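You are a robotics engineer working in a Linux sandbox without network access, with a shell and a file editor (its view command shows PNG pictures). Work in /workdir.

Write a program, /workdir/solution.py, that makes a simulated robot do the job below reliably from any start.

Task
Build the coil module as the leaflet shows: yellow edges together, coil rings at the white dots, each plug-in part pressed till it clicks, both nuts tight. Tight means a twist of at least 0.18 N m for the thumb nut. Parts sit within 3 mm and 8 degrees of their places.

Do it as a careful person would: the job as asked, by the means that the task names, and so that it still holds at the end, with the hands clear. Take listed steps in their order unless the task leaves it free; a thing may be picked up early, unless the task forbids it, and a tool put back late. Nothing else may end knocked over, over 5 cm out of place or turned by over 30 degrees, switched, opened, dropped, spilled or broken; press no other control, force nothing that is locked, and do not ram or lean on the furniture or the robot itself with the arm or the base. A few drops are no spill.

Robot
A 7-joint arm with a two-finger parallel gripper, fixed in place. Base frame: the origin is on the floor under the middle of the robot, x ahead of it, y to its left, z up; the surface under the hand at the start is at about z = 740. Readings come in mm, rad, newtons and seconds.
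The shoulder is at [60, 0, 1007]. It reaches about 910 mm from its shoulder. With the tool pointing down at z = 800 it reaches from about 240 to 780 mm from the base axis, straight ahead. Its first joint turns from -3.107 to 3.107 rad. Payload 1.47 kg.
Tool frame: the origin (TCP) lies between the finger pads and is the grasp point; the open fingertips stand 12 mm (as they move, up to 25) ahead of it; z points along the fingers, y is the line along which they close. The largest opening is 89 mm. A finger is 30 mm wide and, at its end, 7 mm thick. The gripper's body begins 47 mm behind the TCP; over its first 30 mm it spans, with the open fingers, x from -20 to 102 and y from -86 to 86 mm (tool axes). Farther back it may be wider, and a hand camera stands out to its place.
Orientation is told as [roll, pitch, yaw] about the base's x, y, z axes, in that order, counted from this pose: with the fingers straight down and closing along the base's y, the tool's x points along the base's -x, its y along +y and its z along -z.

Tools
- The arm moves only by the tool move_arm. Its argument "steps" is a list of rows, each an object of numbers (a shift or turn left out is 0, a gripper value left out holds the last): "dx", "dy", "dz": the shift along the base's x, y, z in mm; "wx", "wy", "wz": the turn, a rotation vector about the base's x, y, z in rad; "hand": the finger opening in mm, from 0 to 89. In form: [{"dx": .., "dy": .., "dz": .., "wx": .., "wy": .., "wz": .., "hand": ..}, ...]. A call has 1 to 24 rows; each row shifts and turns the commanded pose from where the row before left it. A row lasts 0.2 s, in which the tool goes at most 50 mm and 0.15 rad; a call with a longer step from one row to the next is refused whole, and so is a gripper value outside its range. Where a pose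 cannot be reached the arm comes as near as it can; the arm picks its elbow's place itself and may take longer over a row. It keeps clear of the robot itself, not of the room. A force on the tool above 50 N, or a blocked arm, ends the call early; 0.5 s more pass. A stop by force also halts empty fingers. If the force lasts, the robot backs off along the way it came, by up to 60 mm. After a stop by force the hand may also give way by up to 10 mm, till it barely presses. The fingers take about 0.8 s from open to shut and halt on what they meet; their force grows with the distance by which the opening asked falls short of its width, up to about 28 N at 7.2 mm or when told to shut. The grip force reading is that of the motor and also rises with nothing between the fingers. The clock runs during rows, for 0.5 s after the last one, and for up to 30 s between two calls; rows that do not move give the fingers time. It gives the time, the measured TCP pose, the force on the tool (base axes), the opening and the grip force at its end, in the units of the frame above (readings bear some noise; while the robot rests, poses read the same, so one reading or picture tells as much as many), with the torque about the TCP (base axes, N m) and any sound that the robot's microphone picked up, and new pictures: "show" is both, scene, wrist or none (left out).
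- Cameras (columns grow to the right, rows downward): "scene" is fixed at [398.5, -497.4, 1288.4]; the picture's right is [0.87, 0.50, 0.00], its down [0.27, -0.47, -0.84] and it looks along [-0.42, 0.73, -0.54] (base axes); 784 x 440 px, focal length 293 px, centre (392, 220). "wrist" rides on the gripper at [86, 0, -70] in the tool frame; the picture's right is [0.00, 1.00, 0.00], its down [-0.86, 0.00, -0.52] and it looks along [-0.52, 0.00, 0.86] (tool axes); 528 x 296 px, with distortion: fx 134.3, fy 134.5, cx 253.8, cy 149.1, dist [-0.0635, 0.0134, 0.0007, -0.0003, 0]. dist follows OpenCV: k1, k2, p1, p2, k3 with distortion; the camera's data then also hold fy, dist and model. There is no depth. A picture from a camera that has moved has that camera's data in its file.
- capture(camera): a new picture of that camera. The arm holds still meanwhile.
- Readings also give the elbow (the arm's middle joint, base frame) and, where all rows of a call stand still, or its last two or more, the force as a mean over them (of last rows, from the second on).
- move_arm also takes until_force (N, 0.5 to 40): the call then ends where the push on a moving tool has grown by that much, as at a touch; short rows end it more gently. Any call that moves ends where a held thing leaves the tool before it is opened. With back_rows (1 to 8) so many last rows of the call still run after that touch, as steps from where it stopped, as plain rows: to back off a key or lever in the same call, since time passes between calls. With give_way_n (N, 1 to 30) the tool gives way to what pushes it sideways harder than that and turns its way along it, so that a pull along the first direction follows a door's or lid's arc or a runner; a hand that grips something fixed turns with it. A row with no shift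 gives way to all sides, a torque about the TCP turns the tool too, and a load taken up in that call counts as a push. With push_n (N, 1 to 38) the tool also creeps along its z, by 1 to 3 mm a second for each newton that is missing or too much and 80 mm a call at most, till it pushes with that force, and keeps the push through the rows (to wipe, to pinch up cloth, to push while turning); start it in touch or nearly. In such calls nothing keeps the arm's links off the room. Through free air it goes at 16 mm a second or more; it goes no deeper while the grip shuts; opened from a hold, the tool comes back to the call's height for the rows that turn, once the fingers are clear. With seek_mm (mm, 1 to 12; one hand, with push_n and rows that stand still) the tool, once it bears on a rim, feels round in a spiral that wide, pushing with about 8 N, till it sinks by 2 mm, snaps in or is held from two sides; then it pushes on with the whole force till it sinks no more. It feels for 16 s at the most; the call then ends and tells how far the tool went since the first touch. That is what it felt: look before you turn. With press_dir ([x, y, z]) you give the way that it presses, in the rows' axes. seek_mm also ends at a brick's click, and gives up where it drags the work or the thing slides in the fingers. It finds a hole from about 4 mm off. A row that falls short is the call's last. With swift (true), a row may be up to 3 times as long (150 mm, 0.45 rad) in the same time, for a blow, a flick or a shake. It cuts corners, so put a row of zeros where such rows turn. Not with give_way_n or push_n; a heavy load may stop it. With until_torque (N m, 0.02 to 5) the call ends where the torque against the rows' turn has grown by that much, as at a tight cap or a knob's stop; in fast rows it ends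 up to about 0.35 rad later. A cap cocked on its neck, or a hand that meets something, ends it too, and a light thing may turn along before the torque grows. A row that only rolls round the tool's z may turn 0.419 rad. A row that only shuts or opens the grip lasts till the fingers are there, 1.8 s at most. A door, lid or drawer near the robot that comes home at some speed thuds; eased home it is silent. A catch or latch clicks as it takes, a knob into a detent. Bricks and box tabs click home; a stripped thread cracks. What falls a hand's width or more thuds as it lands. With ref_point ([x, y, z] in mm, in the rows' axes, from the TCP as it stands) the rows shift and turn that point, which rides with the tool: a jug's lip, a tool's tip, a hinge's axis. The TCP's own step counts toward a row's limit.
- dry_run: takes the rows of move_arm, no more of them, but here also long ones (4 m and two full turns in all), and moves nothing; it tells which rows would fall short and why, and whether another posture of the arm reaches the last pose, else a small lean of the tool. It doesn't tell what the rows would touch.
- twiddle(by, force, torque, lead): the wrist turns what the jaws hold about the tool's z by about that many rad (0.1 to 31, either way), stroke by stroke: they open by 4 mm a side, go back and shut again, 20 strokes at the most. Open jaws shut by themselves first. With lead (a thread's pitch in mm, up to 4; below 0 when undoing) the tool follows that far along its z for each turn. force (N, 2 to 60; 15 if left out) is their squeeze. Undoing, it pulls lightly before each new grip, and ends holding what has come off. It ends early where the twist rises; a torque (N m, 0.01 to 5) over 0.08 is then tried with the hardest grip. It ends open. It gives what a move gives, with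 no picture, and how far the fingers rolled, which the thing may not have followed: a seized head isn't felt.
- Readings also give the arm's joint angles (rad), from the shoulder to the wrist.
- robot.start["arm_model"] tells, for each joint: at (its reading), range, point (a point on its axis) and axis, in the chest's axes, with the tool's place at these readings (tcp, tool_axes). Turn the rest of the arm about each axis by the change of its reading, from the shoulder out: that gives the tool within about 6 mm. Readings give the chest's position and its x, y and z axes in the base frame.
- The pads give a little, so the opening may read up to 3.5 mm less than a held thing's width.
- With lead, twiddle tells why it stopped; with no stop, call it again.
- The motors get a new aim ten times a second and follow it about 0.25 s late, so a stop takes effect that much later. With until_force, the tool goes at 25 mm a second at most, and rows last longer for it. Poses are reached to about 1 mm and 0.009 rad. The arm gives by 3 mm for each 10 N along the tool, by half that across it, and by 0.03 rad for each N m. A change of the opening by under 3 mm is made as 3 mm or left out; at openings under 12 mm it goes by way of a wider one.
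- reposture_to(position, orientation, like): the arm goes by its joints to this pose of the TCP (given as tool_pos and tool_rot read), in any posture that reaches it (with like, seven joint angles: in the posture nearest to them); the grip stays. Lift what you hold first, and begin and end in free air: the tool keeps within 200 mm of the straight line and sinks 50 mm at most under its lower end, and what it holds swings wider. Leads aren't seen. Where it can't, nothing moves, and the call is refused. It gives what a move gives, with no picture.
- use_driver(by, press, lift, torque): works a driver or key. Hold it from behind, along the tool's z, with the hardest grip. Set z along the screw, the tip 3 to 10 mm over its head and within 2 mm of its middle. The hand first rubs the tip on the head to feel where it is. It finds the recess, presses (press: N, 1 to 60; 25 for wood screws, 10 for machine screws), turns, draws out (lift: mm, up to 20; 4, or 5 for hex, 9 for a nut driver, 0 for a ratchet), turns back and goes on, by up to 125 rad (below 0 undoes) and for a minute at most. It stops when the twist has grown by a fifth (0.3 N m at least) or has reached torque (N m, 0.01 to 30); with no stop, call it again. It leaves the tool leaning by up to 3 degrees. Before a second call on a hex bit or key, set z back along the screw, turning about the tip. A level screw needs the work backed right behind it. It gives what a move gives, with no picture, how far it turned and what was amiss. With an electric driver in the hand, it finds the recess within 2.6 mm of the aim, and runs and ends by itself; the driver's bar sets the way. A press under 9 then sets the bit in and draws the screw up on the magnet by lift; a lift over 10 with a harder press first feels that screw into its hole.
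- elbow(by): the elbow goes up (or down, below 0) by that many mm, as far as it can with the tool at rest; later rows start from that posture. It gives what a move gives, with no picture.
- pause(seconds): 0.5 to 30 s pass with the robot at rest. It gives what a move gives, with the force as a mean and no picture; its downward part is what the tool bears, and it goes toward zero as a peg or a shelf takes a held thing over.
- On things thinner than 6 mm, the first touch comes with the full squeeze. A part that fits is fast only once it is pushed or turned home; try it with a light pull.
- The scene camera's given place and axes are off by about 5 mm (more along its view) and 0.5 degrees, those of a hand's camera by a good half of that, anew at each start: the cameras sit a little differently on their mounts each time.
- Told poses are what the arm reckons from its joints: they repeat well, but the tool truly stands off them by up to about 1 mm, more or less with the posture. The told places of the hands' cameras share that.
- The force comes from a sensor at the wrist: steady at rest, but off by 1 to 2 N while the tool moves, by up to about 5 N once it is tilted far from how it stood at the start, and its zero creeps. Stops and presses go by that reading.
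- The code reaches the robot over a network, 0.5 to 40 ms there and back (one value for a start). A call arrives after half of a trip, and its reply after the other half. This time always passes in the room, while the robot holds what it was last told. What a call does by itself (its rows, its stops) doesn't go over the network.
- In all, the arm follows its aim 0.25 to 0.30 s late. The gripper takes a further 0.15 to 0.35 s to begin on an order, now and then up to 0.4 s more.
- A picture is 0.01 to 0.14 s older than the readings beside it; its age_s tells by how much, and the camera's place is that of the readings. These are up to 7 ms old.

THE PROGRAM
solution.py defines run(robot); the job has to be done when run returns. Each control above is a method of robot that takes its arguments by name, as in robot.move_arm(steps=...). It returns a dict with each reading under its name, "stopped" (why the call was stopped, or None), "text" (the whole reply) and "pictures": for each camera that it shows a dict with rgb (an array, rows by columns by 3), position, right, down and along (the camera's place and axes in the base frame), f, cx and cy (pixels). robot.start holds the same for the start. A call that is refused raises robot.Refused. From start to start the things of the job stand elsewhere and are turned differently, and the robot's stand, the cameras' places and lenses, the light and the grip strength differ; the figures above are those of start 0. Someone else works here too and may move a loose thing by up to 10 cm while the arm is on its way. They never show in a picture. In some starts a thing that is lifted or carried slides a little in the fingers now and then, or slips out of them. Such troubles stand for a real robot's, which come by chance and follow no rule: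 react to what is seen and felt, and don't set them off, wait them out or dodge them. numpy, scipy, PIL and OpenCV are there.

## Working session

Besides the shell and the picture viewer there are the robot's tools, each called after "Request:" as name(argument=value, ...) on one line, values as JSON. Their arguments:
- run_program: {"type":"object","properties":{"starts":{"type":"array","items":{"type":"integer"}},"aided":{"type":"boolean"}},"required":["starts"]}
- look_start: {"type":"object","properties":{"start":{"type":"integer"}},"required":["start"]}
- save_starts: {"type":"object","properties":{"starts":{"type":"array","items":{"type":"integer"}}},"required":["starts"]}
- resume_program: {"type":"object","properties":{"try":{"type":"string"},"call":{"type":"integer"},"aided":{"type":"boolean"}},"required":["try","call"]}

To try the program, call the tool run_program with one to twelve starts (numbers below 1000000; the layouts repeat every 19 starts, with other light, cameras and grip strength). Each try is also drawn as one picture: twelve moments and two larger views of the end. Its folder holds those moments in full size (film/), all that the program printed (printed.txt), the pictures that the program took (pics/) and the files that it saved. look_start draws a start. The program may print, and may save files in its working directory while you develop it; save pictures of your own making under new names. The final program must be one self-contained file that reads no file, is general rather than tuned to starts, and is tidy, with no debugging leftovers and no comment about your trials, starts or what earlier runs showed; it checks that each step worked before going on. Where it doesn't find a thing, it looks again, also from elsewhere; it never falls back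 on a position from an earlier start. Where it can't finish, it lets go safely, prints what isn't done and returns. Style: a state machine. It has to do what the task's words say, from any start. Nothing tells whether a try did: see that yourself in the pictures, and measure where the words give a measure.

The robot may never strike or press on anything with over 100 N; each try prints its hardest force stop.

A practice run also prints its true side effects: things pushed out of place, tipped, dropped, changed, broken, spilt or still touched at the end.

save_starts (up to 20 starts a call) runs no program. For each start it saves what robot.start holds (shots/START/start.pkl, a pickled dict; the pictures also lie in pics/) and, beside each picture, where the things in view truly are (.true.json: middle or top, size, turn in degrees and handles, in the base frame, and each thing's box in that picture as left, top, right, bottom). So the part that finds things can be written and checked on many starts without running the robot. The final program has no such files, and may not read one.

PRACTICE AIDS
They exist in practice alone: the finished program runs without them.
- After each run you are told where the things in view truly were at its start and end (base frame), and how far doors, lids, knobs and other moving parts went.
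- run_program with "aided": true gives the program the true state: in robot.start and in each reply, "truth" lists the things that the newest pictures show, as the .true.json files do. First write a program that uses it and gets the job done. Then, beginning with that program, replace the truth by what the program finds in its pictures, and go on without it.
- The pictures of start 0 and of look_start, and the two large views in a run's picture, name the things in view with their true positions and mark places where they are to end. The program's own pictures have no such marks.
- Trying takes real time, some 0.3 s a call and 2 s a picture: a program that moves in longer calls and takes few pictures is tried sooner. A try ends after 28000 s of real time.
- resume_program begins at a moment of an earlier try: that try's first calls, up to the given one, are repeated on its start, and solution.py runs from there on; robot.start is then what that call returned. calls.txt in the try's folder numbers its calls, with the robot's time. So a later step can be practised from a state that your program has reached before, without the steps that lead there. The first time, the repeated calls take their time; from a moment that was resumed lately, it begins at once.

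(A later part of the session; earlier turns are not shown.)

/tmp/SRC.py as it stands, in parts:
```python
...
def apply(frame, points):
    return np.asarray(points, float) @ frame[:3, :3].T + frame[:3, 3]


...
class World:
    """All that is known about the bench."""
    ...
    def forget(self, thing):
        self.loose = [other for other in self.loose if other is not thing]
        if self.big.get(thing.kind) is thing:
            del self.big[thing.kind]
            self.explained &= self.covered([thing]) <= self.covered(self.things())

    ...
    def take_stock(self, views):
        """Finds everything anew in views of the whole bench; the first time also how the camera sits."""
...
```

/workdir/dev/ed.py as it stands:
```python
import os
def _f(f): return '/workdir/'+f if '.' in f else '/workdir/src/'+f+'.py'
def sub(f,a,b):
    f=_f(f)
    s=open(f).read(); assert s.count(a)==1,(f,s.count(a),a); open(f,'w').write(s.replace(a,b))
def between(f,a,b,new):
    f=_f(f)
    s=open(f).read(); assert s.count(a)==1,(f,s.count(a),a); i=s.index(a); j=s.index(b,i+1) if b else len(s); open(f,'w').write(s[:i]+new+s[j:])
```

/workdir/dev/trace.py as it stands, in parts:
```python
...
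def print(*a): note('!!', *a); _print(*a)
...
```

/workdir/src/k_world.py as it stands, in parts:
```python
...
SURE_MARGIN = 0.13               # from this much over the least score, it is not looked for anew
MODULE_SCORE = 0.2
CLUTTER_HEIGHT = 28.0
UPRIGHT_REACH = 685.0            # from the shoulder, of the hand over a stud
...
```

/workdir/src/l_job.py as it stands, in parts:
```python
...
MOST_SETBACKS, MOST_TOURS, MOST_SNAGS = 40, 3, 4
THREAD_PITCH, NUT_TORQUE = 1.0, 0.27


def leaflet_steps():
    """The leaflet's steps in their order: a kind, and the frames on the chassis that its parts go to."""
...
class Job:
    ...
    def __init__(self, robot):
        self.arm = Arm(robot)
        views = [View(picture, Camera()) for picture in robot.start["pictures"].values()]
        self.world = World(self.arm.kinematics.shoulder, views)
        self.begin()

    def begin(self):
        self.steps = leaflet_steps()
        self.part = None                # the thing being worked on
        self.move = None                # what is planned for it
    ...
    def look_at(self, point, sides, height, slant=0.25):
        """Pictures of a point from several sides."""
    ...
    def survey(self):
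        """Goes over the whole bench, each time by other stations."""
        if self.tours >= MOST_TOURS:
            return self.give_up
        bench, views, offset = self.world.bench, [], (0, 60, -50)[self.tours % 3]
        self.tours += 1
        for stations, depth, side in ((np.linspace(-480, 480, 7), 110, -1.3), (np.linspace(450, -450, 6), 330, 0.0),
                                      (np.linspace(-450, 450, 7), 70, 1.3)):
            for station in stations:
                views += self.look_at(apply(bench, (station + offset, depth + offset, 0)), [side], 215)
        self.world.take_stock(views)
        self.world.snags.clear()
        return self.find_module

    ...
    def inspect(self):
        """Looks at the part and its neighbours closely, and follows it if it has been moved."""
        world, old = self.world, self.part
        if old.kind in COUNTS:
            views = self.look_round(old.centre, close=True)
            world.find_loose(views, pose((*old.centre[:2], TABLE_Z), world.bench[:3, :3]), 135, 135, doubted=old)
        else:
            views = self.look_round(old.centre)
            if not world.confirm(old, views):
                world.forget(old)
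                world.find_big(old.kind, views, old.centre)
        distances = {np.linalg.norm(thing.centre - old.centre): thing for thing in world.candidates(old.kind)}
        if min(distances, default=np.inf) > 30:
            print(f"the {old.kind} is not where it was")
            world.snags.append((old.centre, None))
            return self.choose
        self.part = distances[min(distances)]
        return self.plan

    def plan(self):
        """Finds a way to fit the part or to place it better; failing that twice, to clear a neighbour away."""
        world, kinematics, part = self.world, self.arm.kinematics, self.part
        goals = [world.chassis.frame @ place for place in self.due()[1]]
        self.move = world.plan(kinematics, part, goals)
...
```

```bash
cd /workdir && cat src/d_view.py src/h_relief.py src/e_hand.py; cat dev/base.py dev/build.py dev/tr.sh dev/t_plan.py dev/t_moves.py
```

```text
# ---------------------------------------------------------------- pictures

TABLE_COLOUR = np.array([0.72, 1.0, 1.16], np.float32)
# hue, its tolerance (degrees) and the least saturation of each bright paint
HUES = {"blue": (200, 30, 0.14), "green": (105, 35, 0.05), "yellow": (30, 22, 0.08),
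        "orange": (-9, 20, 0.14), "red": (-42, 22, 0.12)}


def sample(image, pixels, method=cv2.INTER_LINEAR):
    """The image's values at any array of pixel positions; zero outside."""
    flat = pixels.reshape(-1, 2).astype(np.float32)
    padded = np.zeros((len(flat) // 4096 + 1, 4096 if len(flat) >= 4096 else len(flat) + 1, 2), np.float32)
    padded.reshape(-1, 2)[:len(flat)] = flat
    values = cv2.remap(image, padded, None, method)
    return values.reshape((-1,) + image.shape[2:])[:len(flat)].reshape(pixels.shape[:-1] + image.shape[2:])


class Camera:
    """What is learnt about a camera: how it truly sits on its mount, how it shows the table."""

    def __init__(self):
        self.mount = np.eye(4)
        self.table = TABLE_COLOUR * 130

    def meter(self, image):
        red, green, blue = np.moveaxis(image, 2, 0)
        table = (blue > 1.38 * red) & (blue < 2.0 * red) & (green > 1.2 * red) & (blue > 1.07 * green) & (green > 50)
        if table.sum() > 1500:
            self.table = np.median(image[table & (blue >= np.percentile(blue[table], 35))], 0)
        return self.table


class View:
    """A picture, freed of distortion, with its camera's pose."""

    def __init__(self, picture, camera):
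        raw = np.asarray(picture["rgb"], np.float32)
        lens = np.array([[picture["f"], 0, picture["cx"]], [0, picture.get("fy", picture["f"]), picture["cy"]], Z])
        self.lens = lens + np.outer((20, 12, 0), Z)
        bend = np.array(picture.get("dist", np.zeros(5)), float)
        size = raw.shape[1] + 40, raw.shape[0] + 24
        self.source = cv2.initUndistortRectifyMap(lens, bend, None, self.lens, size, cv2.CV_32FC2)[0]
        self.image = np.maximum(cv2.remap(raw, self.source, None, cv2.INTER_CUBIC), 0)
        self.clear = ((self.source > 1) & (self.source < np.array(raw.shape[1::-1]) - 2)).all(2).astype(np.float32)
        self.clear[[0, -1]] = self.clear[:, [0, -1]] = 0
        self.within = self.clear.copy()
        axes = np.array([picture["right"], picture["down"], picture["along"]]).T
        self.told = pose(picture["position"], Rotation.from_matrix(axes).as_matrix())
        self.camera, self.table = camera, camera.meter(raw)
        self._layers = {}

    @property
    def frame(self):
        return self.told @ self.camera.mount

    @property
    def eye(self):
        return self.frame[:3, 3]

    @property
    def matrix(self):
        return self.lens @ inverse(self.frame)[:3]

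    def project(self, points):
        matrix = self.matrix.astype(points.dtype)
        scaled = points @ matrix[:, :3].T + matrix[:, 3]
        return np.clip(scaled[..., :2] / np.maximum(scaled[..., 2:], 1e-3), -3000, 3000)

    def cover(self, pieces):
        """Marks what convex pieces (base frame) hide as not to be used."""
        clear = self.clear.astype(np.uint8)
        for corners in pieces:
            hull = cv2.convexHull(np.round(self.project(corners)).astype(np.int32))
            cv2.fillConvexPoly(clear, hull, 0)
            cv2.polylines(clear, [hull], True, 0, 2)
        self.clear = clear.astype(np.float32)

    def paints(self):
        """For each paint, how much each pixel looks like it."""
        colour = cv2.GaussianBlur(self.image, (0, 0), 0.5) * (TABLE_COLOUR / self.table) + 0.04
        red, green, blue = np.moveaxis(colour / colour.sum(2, keepdims=True), 2, 0)
        warm, leafy = red - blue + 0.03, 2 * green - red - blue - 0.03
        light, strength = np.log(colour.max(2)), np.hypot(warm, leafy)
        hue = np.degrees(np.arctan2(leafy, warm))
        dull = ramp(strength, 0.11, 0.06)
        paints = {name: ramp(np.abs((hue - middle + 180) % 360 - 180), width, width / 2)
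                  * ramp(strength, least, least + 0.1) * ramp(light, -1.8, -1.2)
                  for name, (middle, width, least) in HUES.items()}
        paints["table"] = ramp(np.hypot(warm + 0.13, 1.4 * (leafy - 0.01)), 0.075, 0.04) * ramp(light, -0.9, -0.5)
        paints["grey"] = dull * ramp(light, -1.1, -0.6)
        paints["dark"] = ramp(strength, 0.2, 0.1) * ramp(light, -0.25, -0.7)
        paints["black"] = ramp(strength, 0.3, 0.15) * ramp(light, -0.8, -1.5)
        paints["white"] = ramp(strength, 0.2, 0.12) * ramp(warm, -0.025, 0.015) * ramp(light, -0.7, -0.3)
        return np.array([paints[name] for name in PAINTS], np.float32)

    def grain(self):
        """The edges' strength times the cosine and sine of twice their direction."""
        across, down = (cv2.Scharr(self.image, -1, *order) / 16 for order in ((1, 0), (0, 1)))
        grain = np.array([(down ** 2 - across ** 2).sum(2), -2 * (across * down).sum(2)])
        power = (across ** 2 + down ** 2).sum(2)
        return grain / (0.6 * power + 0.8 * cv2.GaussianBlur(power, (0, 0), 1.3) + 20 ** 2)

    def layers(self, blur):
        """The paints and the grain, blurred, in one flat array."""
        if blur not in self._layers:
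            layers = [cv2.GaussianBlur(layer, (0, 0), blur) for layer in (*self.paints, *self.grain)]
            self._layers[blur] = np.array(layers, np.float16).ravel()
        return self._layers[blur]

    def agreement(self, shape, frames, blur):
        """How well the shape at each frame explains the picture, and the share of it that is in view."""
        rotations, count = frames[:, :3, :3], shape.probe_count
        sight = unit(self.eye - rotations @ shape.middle - frames[:, :3, 3])
        probes, paints = shape.sketches(np.einsum("nji,nj->ni", rotations, sight))
        matrices = (self.matrix @ frames).astype(np.float32)
        scaled = matrices[:, :, :3] @ probes.transpose(0, 2, 1) + matrices[:, :, 3:]
        column, row = (scaled[:, axis] / np.maximum(scaled[:, 2], 1) for axis in (0, 1))
        height, width = self.clear.shape
        index = (np.clip(row[:, :4 * count] + 0.5, 0, height - 1).astype(np.int32) * width
                 + np.clip(column[:, :4 * count] + 0.5, 0, width - 1).astype(np.int32))
        layers, clear = self.layers(blur), self.clear.ravel()[index]
        painted = layers[index[:, :2 * count] + paints * self.clear.size]
        across, down = (along[:, 4 * count:] - along[:, 2 * count:4 * count] for along in (column, row))
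        cosine, sine = (layers[index[:, 2 * count:] + (len(PAINTS) + k) * self.clear.size] for k in (0, 1))
        lined = (cosine * (across ** 2 - down ** 2) + sine * 2 * across * down) / (across ** 2 + down ** 2 + 1e-6)
        values = (np.c_[painted, lined] * clear).reshape(len(frames), 4, count).sum(2)
        shares = values / (clear.reshape(len(frames), 4, count).sum(2) + 0.1 * count)
        return shares @ (0.5, -0.45, 0.3 + 0.15 * blur, 0.3 + 0.15 * blur), clear.mean(1)


class Edges:
    """A thing's outline matched to the nearest edges of one picture."""

    def __init__(self, thing, view, reach, others=()):
        shape, eye = thing.shape, view.eye
        pixel_mm = np.linalg.norm(eye - thing.centre) / view.lens[0, 0]
        points, along, _ = shape.outline(apply(inverse(thing.frame), eye), pixel_mm * max(1.5, shape.radius / 40))
        points, along = apply(thing.frame, points), along @ thing.frame[:3, :3].T
        seen = sample(view.clear, view.project(points)) > 0.99
        for other in others:
            seen[seen] = ~other.hides(points[seen], eye)
        self.points = points[seen]
        pixels = view.project(self.points)
        slopes = np.stack([view.project(self.points + 0.1 * axis) - pixels for axis in (X, Y, Z)], -1) * 10
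        tangents = unit(np.einsum("nij,nj->ni", slopes, along[seen]))
        normals = tangents[:, ::-1] * (1, -1)
        self.slopes = np.einsum("ni,nij->nj", normals, slopes)
        steps = np.arange(-math.ceil(2 * reach + 3), math.ceil(2 * reach + 3) + 1) / 2
        line = pixels[:, None] + steps[:, None] * normals[:, None]
        profile = sum(sample(view.image, line + side * tangents[:, None], cv2.INTER_CUBIC)
                      for side in (-0.8, 0, 0.8)) / 3
        rise = np.linalg.norm(profile[:, 2:] - profile[:, :-2], axis=2)
        before, here, after = rise[:, :-2], rise[:, 1:-1], rise[:, 2:]
        merit = ((here >= before) & (here > after)) * here / (here + 25) * np.exp(-(steps[2:-2] / reach) ** 2)
        pick = np.arange(len(merit)), merit.argmax(1)
        curve = np.minimum(before[pick] - 2 * here[pick] + after[pick], -1e-6)
        self.misses = steps[2:-2][pick[1]] + np.clip(0.25 * (before[pick] - after[pick]) / curve, -0.5, 0.5)
        contrast = (merit[pick] > 0) * here[pick] ** 2 / (here[pick] ** 2 + 12 ** 2)
        self.weights = contrast / (1 + (self.misses / (0.3 * reach)) ** 2)

    def rows(self, origin):
        """How the misses shrink as the thing is nudged about the origin."""
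        return np.c_[self.slopes, np.cross(self.points - origin, self.slopes)]
# ---------------------------------------------------------------- room to move

BENCH_DEPTH = 640.0


def disc(radius):
    return cv2.getStructuringElement(cv2.MORPH_ELLIPSE, (2 * round(radius) + 1,) * 2)


class Relief:
    """How high everything stands over the table, as a map along the bench."""

    CELL, SIZE, CORNER = 1.5, (1120, 880), (-840, -560, 0)

    def __init__(self, bench, things, clutter=None):
        self.back = inverse(bench @ pose(self.CORNER))
        self.map = np.zeros(self.SIZE, np.float32) if clutter is None else clutter.copy()
        self._widened = {}
        for thing in things:
            for hull in thing.shape.hulls:
                self._raise(self.back @ thing.frame, hull)

    def _raise(self, frame, hull):
        corners = apply(frame, hull.points)[:, :2] / self.CELL
        low = np.clip(np.floor(corners.min(0) - 0.5), 0, self.SIZE).astype(int)
        high = np.clip(np.ceil(corners.max(0) + 1.5), 0, self.SIZE).astype(int)
        cells = lattice(*map(np.arange, low, high)) * self.CELL
        normals = hull.equations[:, :3] @ frame[:3, :3].T
        offsets = hull.equations[:, 3] - normals @ frame[:3, 3] - 0.5 * self.CELL * np.hypot(*normals[:, :2].T)
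        upward = normals[:, 2] > 1e-4
        levels = -(cells @ normals[:, :2].T + offsets) / np.where(upward, normals[:, 2], np.minimum(normals[:, 2], -1e-4))
        top = np.minimum(levels[:, upward].min(1), apply(frame, hull.points)[:, 2].max())
        patch = self.map[low[0]:high[0], low[1]:high[1]]
        patch[:] = np.maximum(patch, (top * (top >= levels[:, ~upward].max(1))).reshape(patch.shape))

    def heights(self, points, margin):
        """The greatest height within the margin round each point."""
        step = 1 if margin < 8 else 4
        if margin not in self._widened:
            coarse = cv2.dilate(self.map, np.ones((step, step)))[::step, ::step]
            self._widened[margin] = cv2.dilate(coarse, disc(margin / self.CELL / step))
        widened = self._widened[margin]
        cells = (points @ self.back[:2, :3].T + self.back[:2, 3]) / (self.CELL * step) + 0.5
        return widened[tuple(np.clip(cells[..., k], 0, widened.shape[k] - 1).astype(int) for k in (0, 1))]

    def shortfall(self, tools, points, margin, headroom):
        """How far each of the tool poses must rise for its points to be clear; negative if they are."""
        placed = points @ tools[..., :3, :3].swapaxes(-1, -2) + tools[..., None, :3, 3]
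        heights = self.heights(placed, margin)
        heights = np.where(heights > 0, heights, -1.3)      # the fingertips may graze the table
        return (heights + TABLE_Z + headroom - placed[..., 2]).max(-1, initial=-np.inf)

    def arm_shortfall(self, links):
        _, elbow, wrist, tool = (link[:3, 3] for link in links)
        flange = apply(links[-1], np.outer((-185, -225, -265), Z))
        points = np.r_[flange, np.linspace(elbow, wrist, 8), [(wrist + flange[-1]) / 2]]
        return self.shortfall(np.eye(4), points, 45, 58.0)
# ---------------------------------------------------------------- the hand's room

def fingertip(gap):
    """How far the fingertips stand ahead of the TCP."""
    return math.sqrt(55.0 ** 2 - (gap / 2 - 9) ** 2) - 29.5


def hand_boxes(gap, narrowest=None):
    """Lower and upper corners (tool frame) of boxes round the hand while it closes from `gap`."""
    half, inner = gap / 2, (gap if narrowest is None else narrowest) / 2
    near, far = sorted((fingertip(gap), fingertip(2 * inner)))
    finger = [((-15, inner, near - 14), (15, half + 6.5, far)),
              ((-15, inner, near - 36), (15, half + 12.5, far - 14)),
              ((-16, inner, near - 47), (16, half + 19, far - 36)),
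              ((-16, inner, near - 55), (16, half + 26, far - 47)),
              ((-17, inner, near - 62), (17, half + 33, far - 55)),
              ((-17, 0, -95), (17, 54.5 + 0.72 * half, far - 62))]
    finger += [((low[0], -high[1], low[2]), (high[0], -low[1], high[2])) for low, high in finger]
    body = [((-21, -48, -77), (27, 48, -47)), ((-38, -53, -150), (38, 53, -77)),
            ((70, -18, -108), (112, 18, -65)), ((30, -14, -150), (100, 14, -92))]
    return np.array(finger + body, float).transpose(1, 0, 2)


def box_corners(low, high):
    picks = np.array(list(itertools.product((0, 1), repeat=3)))
    return low[:, None] + picks * (high - low)[:, None]


def box_points(low, high, spacing):
    """Points all over the faces of boxes."""
    points = []
    for first, last in zip(low, high):
        grid = lattice(*[np.linspace(a, b, math.ceil((b - a) / spacing) + 1) for a, b in zip(first, last)])
        points.append(grid[((grid == first) | (grid == last)).any(1)])
    return np.concatenate(points)


@functools.cache
def hand_points(gap, narrowest=None):
    """Points on the fingertips, on the fingers' upper parts and on the body."""
    low, high = hand_boxes(gap, narrowest)
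    groups = ([0, 1, 6, 7], 3.0), ([2, 3, 4, 8, 9, 10], 6.0), ([5, 11, 12, 13, 14, 15], 14.0)
    return [box_points(low[group], high[group], spacing) for group, spacing in groups]


def hand_margins(gap, narrowest, margin):
    """The hand's points in groups, each with the room it needs beside it and under it."""
    return zip(hand_points(gap, narrowest), (margin, margin + 1.5, 10), (1.0 + margin / 4, 3.0, 8.0))
import sys,os,json,glob,pickle,time
os.chdir('/workdir');sys.path[:0]=['/workdir','/workdir/dev']
def source(upto='z'):
    return '\n\n'.join(open(f).read() for f in sorted(glob.glob('src/*.py')) if os.path.basename(f)[0]<=upto)
_src=source(os.environ.get('UPTO','z'));open('/tmp/SRC%d.py'%os.getpid(),'w').write(_src);os.replace('/tmp/SRC%d.py'%os.getpid(),'/tmp/SRC.py')
exec(compile(_src,'/tmp/SRC.py','exec'),globals())
from mosaic import survey as old_survey,pictures
def survey(n):
    fn=[f for f in glob.glob('runs/0*_start%d/log.pkl'%n) if f.split('/')[1][:3] in('015','016','021','022')]
    if fn and fn[0].split('/')[1][:3]>'020':
        st,P=pictures(fn[0]);return st,P[:20 if P[19]['call']<48 else 19]
    return pictures(fn[0]) if fn else old_survey(n)
from mont import mont
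from logs import load
TRUTH=json.load(open('dev/truth.json'))
def truth(n,name): return [t for t in TRUTH[str(n%19)] if t['name']==name]
np.set_printoptions(precision=2,suppress=True,linewidth=170)
COL={'coil':(255,0,255),'board':(255,0,0),'chassis':(255,0,0)}
def crop(view,c,half,n=300,things=(),col=(255,255,0)):
    c=np.array(c,float);d=unit(c-view.eye);ex=unit(view.frame[:3,0]-d*(d@view.frame[:3,0]));ey=np.cross(d,ex)
    g=(np.arange(n)+.5)/n*2*half-half
    im=sample(view.image,view.project(c+g[None,:,None]*ex+g[:,None,None]*ey),cv2.INTER_CUBIC)
    im=np.ascontiguousarray(np.clip(im,0,255).astype(np.uint8))
    for t in things:
        P=apply(t.frame,t.shape.outline(apply(inverse(t.frame),view.eye),half/n*(8 if n<500 else 12))[0])-view.eye
        P=P*(np.linalg.norm(c-view.eye)/(P@d))[:,None]
        for u,v in zip((P@ex+half)/2/half*n,(P@ey+half)/2/half*n):
            if 0<=u<n and 0<=v<n: im[int(v),int(u)]=COL.get(t.kind,col)
    return im
def overlay(view,things,k=2):
    im=np.clip(cv2.resize(view.image*(.5+.5*view.clear[...,None]),None,fx=k,fy=k,interpolation=cv2.INTER_CUBIC),0,255).astype(np.uint8)
    for t in things:
        P=apply(t.frame,t.shape.outline(apply(inverse(t.frame),view.eye),2.5)[0])
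        for u,v in (view.project(P)+.5)*k:
            if 0<=u<im.shape[1] and 0<=v<im.shape[0]: im[int(v),int(u)]=COL.get(t.kind,(255,255,0))
    return im
def top(view,frame,z,w,h,res,grid=10,at=(0,0)):
    xs=np.arange(-w/2,w/2,res)+res/2+at[0];ys=-(np.arange(-h/2,h/2,res)+res/2)+at[1]
    P=np.stack(np.broadcast_arrays(xs[None],ys[:,None],z),-1)
    im=np.ascontiguousarray(np.clip(sample(view.image,view.project(apply(frame,P)),cv2.INTER_CUBIC),0,255).astype(np.uint8))
    if grid:
        for x in range(-500,500,grid):
            for y in range(-500,500,grid):
                u,v=int((x-at[0]+w/2)/res),int((h/2-y+at[1])/res)
                if 0<=u<im.shape[1] and 0<=v<im.shape[0]: cv2.circle(im,(u,v),2 if x%50==0 and y%50==0 else 0,(255,0,0),-1)
    return im
def tool_of(r): return pose(r['tool_pos'],Rotation.from_euler('xyz',r['tool_rot']).as_matrix()@np.diag([-1.,1,-1]))
def xview(p,cam):
    v=View(p,cam);v.tool=tool_of(p['reading']);v.gap=p['reading']['finger_gap']
    v.cover([apply(v.tool,c) for c in box_corners(*hand_boxes(v.gap))[:12] if c[:,2].min()>-90]);v.clear[v.source[...,1]>245]=0
    return v
def show(f): return '%s yaw %.2f z-axis %s'%(f[:3,3],np.degrees(heading(f[:3,0])),np.round(f[:2,2]*57.3,1))
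def cam11():
    c=Camera();c.mount=pickle.load(open('dev/mount11b.pkl','rb'));return c
def stock(n):
    B,hw,m,T=pickle.load(open('dev/stock%d.pkl'%n,'rb'));st,pics=survey(n);cam=Camera();cam.mount=m
    return st,B,hw,[Thing(*t) for t in T],[xview(p,cam) for p in pics]
import zlib
def state(run,call=None):
    fs=sorted(glob.glob('runs/%s/state_*.pkl'%run));f=[x for x in fs if call is None or int(x[-8:-4])<=call][-1]
    S=pickle.loads(zlib.decompress(open(f,'rb').read()))
    kin=Kinematics.__new__(Kinematics);kin.__dict__.update(S['kin']);cam=Camera();cam.mount,cam.table=S['mount'],S['table']
    w=World.__new__(World);w.__dict__.update(S['world']);size=np.array(Relief.SIZE)//4
    w.cells=(lattice(*map(np.arange,size),[0])*4*Relief.CELL+Relief.CORNER).reshape(*size,3)
    w.big={k:Thing(*t) for k,t in w.big.items()};w.loose=[Thing(*t) for t in w.loose]
    return kin,cam,w
def views_of(run,cam,a,b,base=0):
    out=[]
    for p in pictures('runs/%s/log.pkl'%run)[1]:
        if a<=p['call']+base<=b: v=xview(p,cam);v.call=p['call']+base;v.truth=p['truth'];out.append(v)
    return out
import sys,glob,os,base64
"""build.py [final] [resume=<try>:<call>] [code...]"""
os.chdir('/workdir')
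s='\n\n'.join(open(f).read() for f in sorted(glob.glob('src/*.py')))
if 'final' not in sys.argv:
    s+='\n'+open('dev/record.py').read()+open('dev/trace.py').read()
    for a in sys.argv[1:]:
        if a.startswith('resume='):
            t,c=a[7:].split(':');s+='RESUME = (%d, %r)\n'%(int(c),base64.b64encode(open('runs/%s/state_%04d.pkl'%(t,int(c)),'rb').read()).decode())
        elif a.startswith('skip='):
            for t in a[5:].split(','):
                import pickle
                st=pickle.load(open('runs/%s/log.pkl'%t,'rb'))[2];f=sorted(glob.glob('runs/%s/state_*.pkl'%t))[0]
                s+='SKIP[%d] = (0, %r)\n'%(round(st['tool_pos'][0]),base64.b64encode(open(f,'rb').read()).decode())
        elif a.endswith('.py'): s+='\n'+open('dev/'+a).read()
        else: s+='\n'+a+'\n'
open('solution.py','w').write(s)
compile(s,'solution.py','exec')
#!/bin/bash
# tr.sh run [from to]
sed -e 's/ was asked; the commanded pose now lies on the row.s line, as far along as the tool got//; s/; the commanded pose is now the measured one//; s/it sank and bears again, or is held from two sides/sank/; s/the tool went since the first touch:/went/; s/until_force/uf/; s/ truth off/ TO/' runs/$1/trace.txt | grep -v "^\[.*\(choose\|plan\|pick\|carry\|verify\|count_in\)$" | cut -c1-${W:-190} | sed -n "${2:-1},${3:-9999}p"
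exec(open('dev/base.py').read())
NAMES={'coil':'plug-in coil','sleeve':'spacer sleeve','cover':'guard cover','board':'circuit board','chassis':'module chassis','relay':'relay','capacitor':'capacitor'}
def stock_world(n):
    st,pics=survey(n);cam=Camera();V=[xview(p,cam) for p in pics];t0=time.time();kin=Kinematics(st)
    w=World(kin.shoulder,V);w.take_stock(V)
    print(n,'%.0fs'%(time.time()-t0),' '.join('%s %.0f'%(k[:7],100*t.score) for k,t in w.big.items()),'|',' '.join('%s %s'%(k[:4],','.join('%.0f'%(100*t.score) for t in w.loose if t.kind==k)) for k in COUNTS))
    msg=''
    for k,name in NAMES.items():
        mine=[x for x in w.things() if x.kind==k]
        d=[min([np.linalg.norm(x.centre-t['centre']) for x in mine]+[999]) for t in truth(n,name)]
        if d and max(d)>3.5: msg+=' %s %s'%(k[:4],' '.join('%.0f'%e for e in sorted(d) if e>3.5))
    print('   err',msg,'missing',{k:d for k in COUNTS if (d:=COUNTS[k]-len(w.candidates(k)))},'nut tilt',[int(np.degrees(np.arccos(x.frame[2,2]))) for x in w.loose if x.kind=='nut'],flush=True)
    pickle.dump((w.bench,w.half_width,cam.mount,[(x.kind,x.frame,x.score) for x in w.things()]),open('dev/stock%d.pkl'%n,'wb'))
    pickle.dump((w.bare,w.explained),open('dev/bare%d.pkl'%n,'wb'))
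if __name__=='__main__':
    for n in map(int,sys.argv[1:]): stock_world(n)
exec(open('dev/base.py').read())
def world_of(n):
    st,_=survey(n);kin=Kinematics(st)
    w=World(kin.shoulder,[View(p,Camera()) for p in st['pictures'].values()])
    w.bench,w.half_width,m,T=pickle.load(open('dev/stock%d.pkl'%n,'rb'));w.bare,w.explained=pickle.load(open('dev/bare%d.pkl'%n,'rb'))
    for k in COUNTS: w.loose+=sorted([Thing(*t) for t in T if t[0]==k],key=lambda t:-t.score)[:COUNTS[k]]
    w.big={t[0]:Thing(*t) for t in T if t[0] not in COUNTS}
    return kin,w
def desc(m):
    a=m.thing.frame@m.hold;b=m.target@m.hold
    return '%s%s w%.0f o%d/%d %.0f>%.0f c%.1f'%('F' if m.final else 's',m.thing.kind[:3],m.pinch.width,m.opening,m.release,np.degrees(lean_of(a)),np.degrees(lean_of(b)),m.cost)
def sim(n,verbose=True):
    kin,w=world_of(n);t0=time.time();out=[];count=0
    for kind,places in leaflet_steps():
        places=list(places);tries=0
        while places:
            m=None
            for t in w.candidates(kind):
                m=w.plan(kin,t,[w.chassis.frame@p for p in places])
                if m: break
            tries+=1
            if m is None or tries>3:
                out.append('\n   !!STUCK %s %s\n'%(kind,[(apply(inverse(w.bench),t.centre).round().tolist(),int(np.degrees(np.arccos(min(1,t.frame[2,2]))))) for t in w.candidates(kind)]))
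                for t in w.candidates(kind): w.forget(t)
                w.fitted+=[(kind,p) for p in places];break
            w.forget(t);count+=1
            if verbose or m.cost>3.5: out.append(desc(m))
            if m.final:
                k=np.argmin([gap_between(w.chassis.frame@p,m.target)[0] for p in places]);w.fitted.append((kind,places.pop(k)));tries=0
            else: w.remember(Thing(kind,m.target,1.0))
    print(n,'%d moves %.0fs'%(count,time.time()-t0),' | '.join(out),flush=True)
if __name__=='__main__':
    for n in map(int,sys.argv[2:]): sim(n,sys.argv[1]=='v')
```

```bash
cd /workdir/dev && cat > e.py <<'EOF'
from ed import *
sub('l_job','''        self.world = World(self.arm.kinematics.shoulder, views)
        self.begin()

    def begin(self):
''','''        self.world = World(self.arm.kinematics.shoulder, views)
        self.begin()

    def begin(self):
        self.offsets = itertools.cycle((0, 60, -50))
''')
between('l_job','''        bench, views, offset = self.world.bench, [], (0, 60, -50)[self.tours % 3]''','''        self.world.take_stock(views)''','''        bench, views, offset = self.world.bench, [], next(self.offsets)
        self.tours += 1
        for first, count, depth, side in SURVEY_ROWS:
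            for station in np.linspace(first, -first, count):
                views += self.look_at(apply(bench, (station + offset, depth + offset, 0)), [side], 215)
''')
sub('l_job','''THREAD_PITCH, NUT_TORQUE = 1.0, 0.27
''','''THREAD_PITCH, NUT_TORQUE = 1.0, 0.27
# first station along the bench, number of stations, distance from the front edge, side to look from
SURVEY_ROWS = ((-480, 7, 110, -1.3), (450, 6, 330, 0.0), (-420, 6, 440, 1.0), (450, 7, 70, 1.3))
''')
sub('l_job','''        self.part = distances[min(distances)]
        return self.plan
''','''        self.part = distances[min(distances)]
        if self.part.score < CLOSE_SCORE.get(old.kind, 0):
            print(f"what looked like a {old.kind} is something else")
            world.forget(self.part)
            return self.choose
        return self.plan
''')
sub('k_world','''MODULE_SCORE = 0.2
''','''CLOSE_SCORE = {"fuse": 0.52}     # from near; other red things come close to the least score
MODULE_SCORE = 0.2
''')
EOF
python e.py; cd ..; sed -n '/def survey/,/return self.find_module/p' src/l_job.py; cat dev/record.py dev/trace.py; python dev/build.py
```

```text
    def survey(self):
        """Goes over the whole bench, each time by other stations."""
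        if self.tours >= MOST_TOURS:
            return self.give_up
        bench, views, offset = self.world.bench, [], next(self.offsets)
        self.tours += 1
        for first, count, depth, side in SURVEY_ROWS:
            for station in np.linspace(first, -first, count):
                views += self.look_at(apply(bench, (station + offset, depth + offset, 0)), [side], 215)
        self.world.take_stock(views)
        self.world.snags.clear()
        return self.find_module


# ======== development only
import pickle as _pickle, time as _time, traceback as _tb
class Recorder:
    def __init__(s, robot, fn='log.pkl'):
        s._r = robot; s.start = robot.start; s.Refused = robot.Refused; s._f = open(fn, 'wb'); s.n = 0; s.truth = None
        _pickle.dump(('start', {}, dict(robot.start)), s._f)
    def __getattr__(s, name):
        f = getattr(s._r, name)
        def call(**k):
            s.n += 1
            try:
                r = f(**k)
            except s.Refused as e:
                _pickle.dump((name, k, ('refused', str(e))), s._f); s._f.flush(); raise
            _pickle.dump((name, k, dict(r)), s._f); s._f.flush(); s.truth = r.get('truth') or s.truth
            return r
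        return call

import base64 as _b64, zlib as _zlib, sys as _sys
_LOG = open('trace.txt', 'w')
_print = print
def note(*a): _print(*a, file=_LOG, flush=True)
def print(*a): note('!!', *a); _print(*a)
np.set_printoptions(precision=1, suppress=True, linewidth=200)
def _plain(t): return (t.kind, t.frame, float(t.score))
def _state(job):
    w = dict(job.world.__dict__); w.pop('cells')
    w['big'] = {k: _plain(t) for k, t in w['big'].items()}; w['loose'] = [_plain(t) for t in w['loose']]
    return dict(world=w, mount=job.arm.camera.mount, table=job.arm.camera.table, kin=job.arm.kinematics.__dict__,
                part=job.part and _plain(job.part))
def _restore(robot, S):
    job = Job.__new__(Job); arm = job.arm = Arm.__new__(Arm)
    arm.robot, arm.reading, arm.heard, arm.load = robot, robot.start, '', np.zeros((0, 3))
    arm.kinematics = Kinematics.__new__(Kinematics); arm.kinematics.__dict__.update(S['kin'])
    arm.camera = Camera(); arm.camera.mount, arm.camera.table = S['mount'], S['table']
    w = job.world = World.__new__(World); w.__dict__.update(S['world'])
    size = np.array(Relief.SIZE) // 4
    w.cells = (lattice(*map(np.arange, size), [0]) * 4 * Relief.CELL + Relief.CORNER).reshape(*size, 3)
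    w.big = {k: Thing(*t) for k, t in w.big.items()}; w.loose = [Thing(*t) for t in w.loose]
    job.begin()
    return job
def _desc(m):
    a = m.thing.frame @ m.hold; b = m.target @ m.hold
    return '%s %s w%.0f o%d/%d lean %.0f>%.0f c%.1f hold %s' % ('FIT' if m.final else 'stop', m.thing.kind, m.pinch.width, m.opening, m.release, np.degrees(lean_of(a)), np.degrees(lean_of(b)), m.cost, m.hold[:3, 3])
def _instrument(job, rec, base=0):
    import functools as ft
    t0 = _time.time()
    for name in [n for n in STATES if hasattr(job, n)]:
        def make(f, name):
            @ft.wraps(f)
            def g():
                job._n = 0 if name == 'count_in' else getattr(job, '_n', 0) + (name == 'inspect')
                if job.setbacks > LIMIT or job._n > 9: raise _Halt
                if name == 'choose':
                    open('state_%04d.pkl' % (rec.n + base), 'wb').write(_zlib.compress(_pickle.dumps(_state(job))))
                    if STOP(job): return None
                note('[%d t=%.0f r=%.0f] %s' % (rec.n + base, job.arm.reading['time'], _time.time() - t0, name))
                r = f()
                if name == 'look_under': note('   ', 'rest', job.world.big.get('board rest') and round(job.world.big['board rest'].score, 2))
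                if name == 'plan' and job.move: note('   ', _desc(job.move))
                if name == 'inspect': note('    %s %.2f at %s tilt %.0f' % (job.part.kind, job.part.score, job.part.centre, np.degrees(np.arccos(np.clip(job.part.frame[2, 2], -1, 1)))), _near_truth(job, job.part))
                if name == 'survey': note('   ', ' '.join('%s %.0f' % (t.kind[:4], 100 * t.score) for t in job.world.things()))
                return r
            return g
        setattr(job, name, make(getattr(job, name), name))
    call = job.arm.call
    def traced(control, **k):
        r = call(control, **k); R = job.arm.reading
        k = {} if control == 'reposture_to' else k
        special = control == 'twiddle' or 'push_n' in k or 'until_force' in k or not r or R.get('heard') or (control == 'move_arm' and k['steps'] and set(k['steps'][0]) == {'hand'})
        if special:
            left = ' left %.1f off %s' % (job.height_left(), (job.arm.tool @ inverse(job.hold) - job.move.target)[:2, 3]) if job.hold is not None and job.height_left() < 130 and np.linalg.norm((job.arm.tool @ inverse(job.hold) - job.move.target)[:2, 3]) < 20 else ''
            text = ' | '.join(l for l in R['text'].split('\n') if not l.startswith(('time', 'tool_', 'contact_f', 'mean f', 'finger_', 'joint', 'elbow', 'chest', 'heard', 'truth', 'stopped', 'moment' if control != 'twiddle' else '#')))[:330] if control == 'twiddle' or 'push_n' in k else ''
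            note('      %d %s F%s gap %.1f%s' % (rec.n + base, {a: b for a, b in k.items() if a not in ('steps', 'press_dir')} or (k['steps'][0].get('hand', '') if k else control), np.array(R['contact_force']), R['finger_gap'], left), R.get('heard') or '', (R['stopped'] or '').replace('stopped in row ', '#').replace('the force on the tool changed by as much as', 'touch')[:140], text)
        return r
    job.arm.call = traced
    G = globals()
    def spy(name, say):
        f = G[name]
        def g(*a, **k):
            r = f(*a, **k); note('     ', name, say(r, *a)); return r
        G[name] = g
    def slip(r, move, hold, tool, *a):
        d = difference(inverse(r) @ pose(move.thing.shape.middle), inverse(hold) @ pose(move.thing.shape.middle)); return '%s %s' % (d[:3], np.degrees(d[3:])) + _held_truth(job, Thing(move.thing.kind, tool @ inverse(r)), tool)
    spy('in_hand', slip); spy('seating', lambda r, *a: '%.1f %.2f' % r[:2])
    lm = job.world.locate_module
    def located(views, by, **k):
        a = job.world.chassis.frame; r = lm(views, by, **k); d = difference(job.world.chassis.frame, a); note('      module by %s %.2f %s %.2f' % (by, r, d[:3], np.degrees(d[5]))); return r
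    job.world.__class__.locate_module, job.world.__class__._lm = (lambda s, v, b, **k: located(v, b, **k)), None
def _near_truth(job, thing):
    T = job.arm.robot.truth
    d = [np.array(t['centre']) - thing.centre for t in T or [] if 'centre' in t]
    return 'truth off %s' % min(d, key=np.linalg.norm) if d else ''
def _held_truth(job, thing, tool):
    T = [t for t in job.arm.robot.truth or [] if 'centre' in t]
    t = min(T, key=lambda t: np.linalg.norm(t['centre'] - thing.centre), default=None)
    if t is None or np.linalg.norm(t['centre'] - thing.centre) > 25: return ''
    return ' truth off(tool) %s tilt %s/%.0f' % ((t['centre'] - thing.centre) @ tool[:3, :3], t.get('tilt'), np.degrees(np.arccos(min(1, thing.frame[2, 2]))))
STATES = 'survey slide_chassis look_under find_module count_in search choose inspect plan pick carry set_down plug tamp thread screw try_again verify recover give_up finish draw_chassis nudge put_back'.split()
def STOP(job): return False
def SETUP(job): pass
RESUME = None
SKIP = {}
LIMIT = 7
class _Halt(Exception): pass
def run(robot):
    rec = Recorder(robot)
    RESUME = globals()['RESUME'] or SKIP.get(round(robot.start['tool_pos'][0]))
    if RESUME:
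        job = _restore(rec, _pickle.loads(_zlib.decompress(_b64.b64decode(RESUME[1])))); _instrument(job, rec, RESUME[0]); SETUP(job); first = job.choose
    else:
        job = Job(rec); _instrument(job, rec); SETUP(job); first = job.survey
    try: job.run(first)
    except _Halt: note('HALT')
    except Exception: note(_tb.format_exc()); raise
    note('END', [k for k, _ in job.world.fitted])
```

```bash
cd /workdir && export OMP_NUM_THREADS=1 && (nohup sh -c "python dev/t_plan.py 7 1 16 9 0 2 3 11 13 18; python dev/t_moves.py q 7 1 16 9 0 2 3 11 13 18" > /tmp/sim1.txt 2>&1 &) ; sleep 1; echo ok
```

```text
ok
```

Request:
run_program(starts=[6,8,9,10], aided=true)

```text
start 6: the program did not end by itself; ended at 71 s after 60 calls; force stops 0; side effects: none; picture: runs/022_start6/film.png
truly, at the start (base frame, mm): module chassis middle [396.0, 467.0, 796.0], turned -46.0 degrees; circuit board middle [195.0, 794.0, 776.0], turned -174.0 degrees; spacer sleeve middle [235.0, 424.0, 788.0], turned -47.0 degrees; spacer sleeve middle [357.0, 291.0, 788.0], turned -47.0 degrees; guard cover middle [645.0, 256.0, 772.0], turned -44.0 degrees; plug-in coil middle [-70.0, 608.0, 754.0], turned 35.0 degrees; plug-in coil middle [-28.0, 550.0, 747.0], turned 63.0 degrees; plug-in coil middle [73.0, 541.0, 783.0], turned -37.0 degrees; plug-in coil middle [111.0, 460.0, 749.0], turned -151.0 degrees; plug-in coil middle [-20.0, 684.0, 751.0], turned 54.0 degrees; plug-in coil middle [53.0, 617.0, 783.0], turned -37.0 degrees; plug-in coil middle [102.0, 579.0, 783.0], turned -37.0 degrees; plug-in coil middle [161.0, 520.0, 758.0], turned -139.0 degrees; capacitor middle [578.0, 174.0, 749.0], turned -102.0 degrees; capacitor middle [272.0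, 243.0, 749.0], turned -10.0 degrees; relay middle [443.0, 74.0, 746.0], turned 13.0 degrees
truly, at the end (base frame, mm): module chassis middle [396.0, 467.0, 796.0], turned -46.0 degrees; circuit board middle [195.0, 794.0, 776.0], turned -174.0 degrees; spacer sleeve middle [235.0, 424.0, 788.0], turned -47.0 degrees; spacer sleeve middle [357.0, 291.0, 788.0], turned -47.0 degrees; guard cover middle [645.0, 256.0, 772.0], turned -44.0 degrees; plug-in coil middle [-70.0, 608.0, 754.0], turned 35.0 degrees; plug-in coil middle [-28.0, 550.0, 747.0], turned 63.0 degrees; plug-in coil middle [73.0, 541.0, 783.0], turned -37.0 degrees; plug-in coil middle [111.0, 460.0, 749.0], turned -151.0 degrees; plug-in coil middle [-20.0, 684.0, 751.0], turned 54.0 degrees; plug-in coil middle [53.0, 617.0, 783.0], turned -37.0 degrees; plug-in coil middle [102.0, 579.0, 783.0], turned -37.0 degrees; plug-in coil middle [161.0, 520.0, 758.0], turned -139.0 degrees; capacitor middle [578.0, 174.0, 749.0], turned -102.0 degrees; capacitor middle [272.0, 243.0, 749.0], turned -10.0 degrees; relay middle [443.0, 74.0, 746.0], turned 13.0 degrees

start 8: the program ran to its end; ended at 2991 s after 1178 calls; force stops 0; side effects: none; picture: runs/022_start8/film.png
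truly, at the start (base frame, mm): module chassis middle [477.0, 456.0, 796.0], turned -45.0 degrees; circuit board middle [235.0, 800.0, 775.0], turned -129.0 degrees; spacer sleeve middle [297.0, 389.0, 788.0], turned -45.0 degrees; spacer sleeve middle [424.0, 262.0, 788.0], turned -45.0 degrees; guard cover middle [772.0, 242.0, 772.0], turned -41.0 degrees; plug-in coil middle [53.0, 529.0, 747.0], turned -13.0 degrees; plug-in coil middle [117.0, 501.0, 753.0], turned -110.0 degrees; plug-in coil middle [174.0, 446.0, 747.0], turned -30.0 degrees; plug-in coil middle [247.0, 467.0, 749.0], turned -107.0 degrees; plug-in coil middle [79.0, 636.0, 783.0], turned -33.0 degrees; plug-in coil middle [131.0, 603.0, 783.0], turned -33.0 degrees; plug-in coil middle [183.0, 569.0, 783.0], turned -33.0 degrees; plug-in coil middle [339.0, 420.0, 751.0], turned -38.0 degrees; capacitor middle [436.0, 325.0, 749.0], turned -86.0 degrees; capacitor middle [247.0, 325.0, 749.0], turned -4.0 degrees; relay middle [574.0, 264.0, 746.0], turned -15.0 degrees
truly, at the end (base frame, mm): module chassis middle [477.0, 456.0, 796.0], turned -45.0 degrees; circuit board middle [478.0, 455.0, 776.0], turned -45.0 degrees; spacer sleeve middle [565.0, 368.0, 799.0], turned 37.0 degrees; spacer sleeve middle [390.0, 543.0, 799.0], turned -28.0 degrees; guard cover middle [478.0, 455.0, 850.0], turned 135.0 degrees; plug-in coil middle [410.0, 500.0, 795.0], turned -45.0 degrees; plug-in coil middle [457.0, 549.0, 795.0], turned -45.0 degrees; plug-in coil middle [571.0, 436.0, 795.0], turned -45.0 degrees; plug-in coil middle [386.0, 477.0, 795.0], turned -44.0 degrees; plug-in coil middle [499.0, 364.0, 795.0], turned -45.0 degrees; plug-in coil middle [523.0, 388.0, 795.0], turned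 -45.0 degrees; plug-in coil middle [547.0, 412.0, 795.0], turned -45.0 degrees; plug-in coil middle [434.0, 525.0, 795.0], turned -45.0 degrees; capacitor middle [456.0, 480.0, 781.0], turned -42.0 degrees; capacitor middle [502.0, 434.0, 781.0], turned -59.0 degrees; relay middle [533.0, 474.0, 779.0], turned 135.0 degrees
carry: the module is not where it was
try_again: the cover does not go in
The coil module is built.

start 9: the program ran to its end; ended at 2690 s after 1186 calls; force stops 0; side effects: none; picture: runs/022_start9/film.png
truly, at the start (base frame, mm): module chassis middle [482.0, 458.0, 796.0], turned -47.0 degrees; circuit board middle [211.0, 776.0, 776.0], turned -45.0 degrees; spacer sleeve middle [235.0, 468.0, 788.0], turned -45.0 degrees; spacer sleeve middle [361.0, 340.0, 788.0], turned -45.0 degrees; guard cover middle [746.0, 250.0, 772.0], turned 127.0 degrees; plug-in coil middle [-15.0, 733.0, 748.0], turned -82.0 degrees; plug-in coil middle [64.0, 639.0, 783.0], turned -45.0 degrees; plug-in coil middle [105.0, 562.0, 754.0], turned -152.0 degrees; plug-in coil middle [140.0, 486.0, 747.0], turned -5.0 degrees; plug-in coil middle [74.0, 780.0, 747.0], turned 172.0 degrees; plug-in coil middle [98.0, 672.0, 783.0], turned -45.0 degrees; plug-in coil middle [142.0, 628.0, 783.0], turned -45.0 degrees; plug-in coil middle [214.0, 515.0, 747.0], turned 79.0 degrees; capacitor middle [670.0, 122.0, 749.0], turned 115.0 degrees; capacitor middle [469.0, 303.0, 749.0], turned -37.0 degrees; relay middle [517.0, 84.0, 746.0], turned 59.0 degrees
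truly, at the end (base frame, mm): module chassis middle [482.0, 458.0, 796.0], turned -47.0 degrees; circuit board middle [482.0, 457.0, 776.0], turned -47.0 degrees; spacer sleeve middle [566.0, 368.0, 799.0], turned 30.0 degrees; spacer sleeve middle [397.0, 548.0, 799.0], turned 12.0 degrees; guard cover middle [691.0, 343.0, 803.0], turned 119.0 degrees; plug-in coil middle [466.0, 551.0, 795.0], turned -46.0 degrees; plug-in coil middle [501.0, 365.0, 795.0], turned -47.0 degrees; plug-in coil middle [391.0, 481.0, 795.0], turned -47.0 degrees; plug-in coil middle [415.0, 505.0, 795.0], turned -47.0 degrees; plug-in coil middle [440.0, 528.0, 795.0], turned -47.0 degrees; plug-in coil middle [525.0, 388.0, 795.0], turned -47.0 degrees; plug-in coil middle [550.0, 412.0, 795.0], turned -47.0 degrees; plug-in coil middle [574.0, 435.0, 795.0], turned -47.0 degrees; capacitor middle [506.0, 435.0, 782.0], turned -43.0 degrees; capacitor middle [461.0, 483.0, 782.0], turned -50.0 degrees; relay middle [502.0, 512.0, 779.0], turned -46.0 degrees
carry: the way was blocked: stopped in row 9: the held thing left the tool; the commanded pose is now the measured one
try_again: the coil does not go in
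carry: reposture_to was refused: it found no way there; nothing moved
carry: the way was blocked: stopped in row 10: the held thing left the tool; the commanded pose is now the measured one
the cover is not where it was
pick: the fingers met something over the cover
pick: the fingers met something over the cover
pick: the fingers met something over the cover
pick: the cover is not as it was seen

start 10: the program ran to its end; ended at 3685 s after 1551 calls; force stops 0; side effects: cm nut1 is still touched; picture: runs/022_start10/film.png
truly, at the start (base frame, mm): module chassis middle [398.0, 479.0, 796.0], turned -49.0 degrees; circuit board middle [99.0, 761.0, 776.0], turned -39.0 degrees; spacer sleeve middle [190.0, 426.0, 788.0], turned -37.0 degrees; spacer sleeve middle [334.0, 319.0, 788.0], turned -37.0 degrees; guard cover middle [748.0, 380.0, 771.0], turned 51.0 degrees; plug-in coil middle [-24.0, 638.0, 783.0], turned -45.0 degrees; plug-in coil middle [-37.0, 552.0, 747.0], turned -44.0 degrees; plug-in coil middle [42.0, 500.0, 747.0], turned 28.0 degrees; plug-in coil middle [102.0, 447.0, 750.0], turned -15.0 degrees; plug-in coil middle [10.0, 672.0, 783.0], turned -45.0 degrees; plug-in coil middle [54.0, 628.0, 783.0], turned -45.0 degrees; plug-in coil middle [79.0, 566.0, 783.0], turned 156.0 degrees; plug-in coil middle [142.0, 540.0, 783.0], turned -45.0 degrees; capacitor middle [383.0, 130.0, 749.0], turned 40.0 degrees; capacitor middle [454.0, 69.0, 749.0], turned -108.0 degrees; relay middle [361.0, 206.0, 753.0], turned -26.0 degrees
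truly, at the end (base frame, mm): module chassis middle [398.0, 479.0, 796.0], turned -49.0 degrees; circuit board middle [398.0, 478.0, 776.0], turned -49.0 degrees; spacer sleeve middle [479.0, 385.0, 799.0], turned -24.0 degrees; spacer sleeve middle [317.0, 573.0, 799.0], turned 61.0 degrees; guard cover middle [398.0, 477.0, 850.0], turned -49.0 degrees; plug-in coil middle [412.0, 385.0, 795.0], turned -49.0 degrees; plug-in coil middle [386.0, 573.0, 795.0], turned -50.0 degrees; plug-in coil middle [308.0, 506.0, 795.0], turned -49.0 degrees; plug-in coil middle [361.0, 550.0, 796.0], turned -49.0 degrees; plug-in coil middle [464.0, 429.0, 795.0], turned -49.0 degrees; plug-in coil middle [334.0, 529.0, 795.0], turned -50.0 degrees; plug-in coil middle [438.0, 407.0, 795.0], turned -50.0 degrees; capacitor middle [421.0, 455.0, 782.0], turned 18.0 degrees; capacitor middle [378.0, 505.0, 782.0], turned -61.0 degrees; relay middle [421.0, 532.0, 779.0], turned 131.0 degrees; relay middle [455.0, 492.0, 779.0], turned 131.0 degrees
the relay is not where it was
verify: the sleeve is not seen in its place
the sleeve is not where it was
carry: the module is not where it was
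the sleeve is not where it was
screw: the nut did not get tight
the nut is not where it was
try_again: the nut does not go in
try_again: the nut does not go in
try_again: the nut does not go in
try_again: the nut does not go in
try_again: the nut does not go in
```

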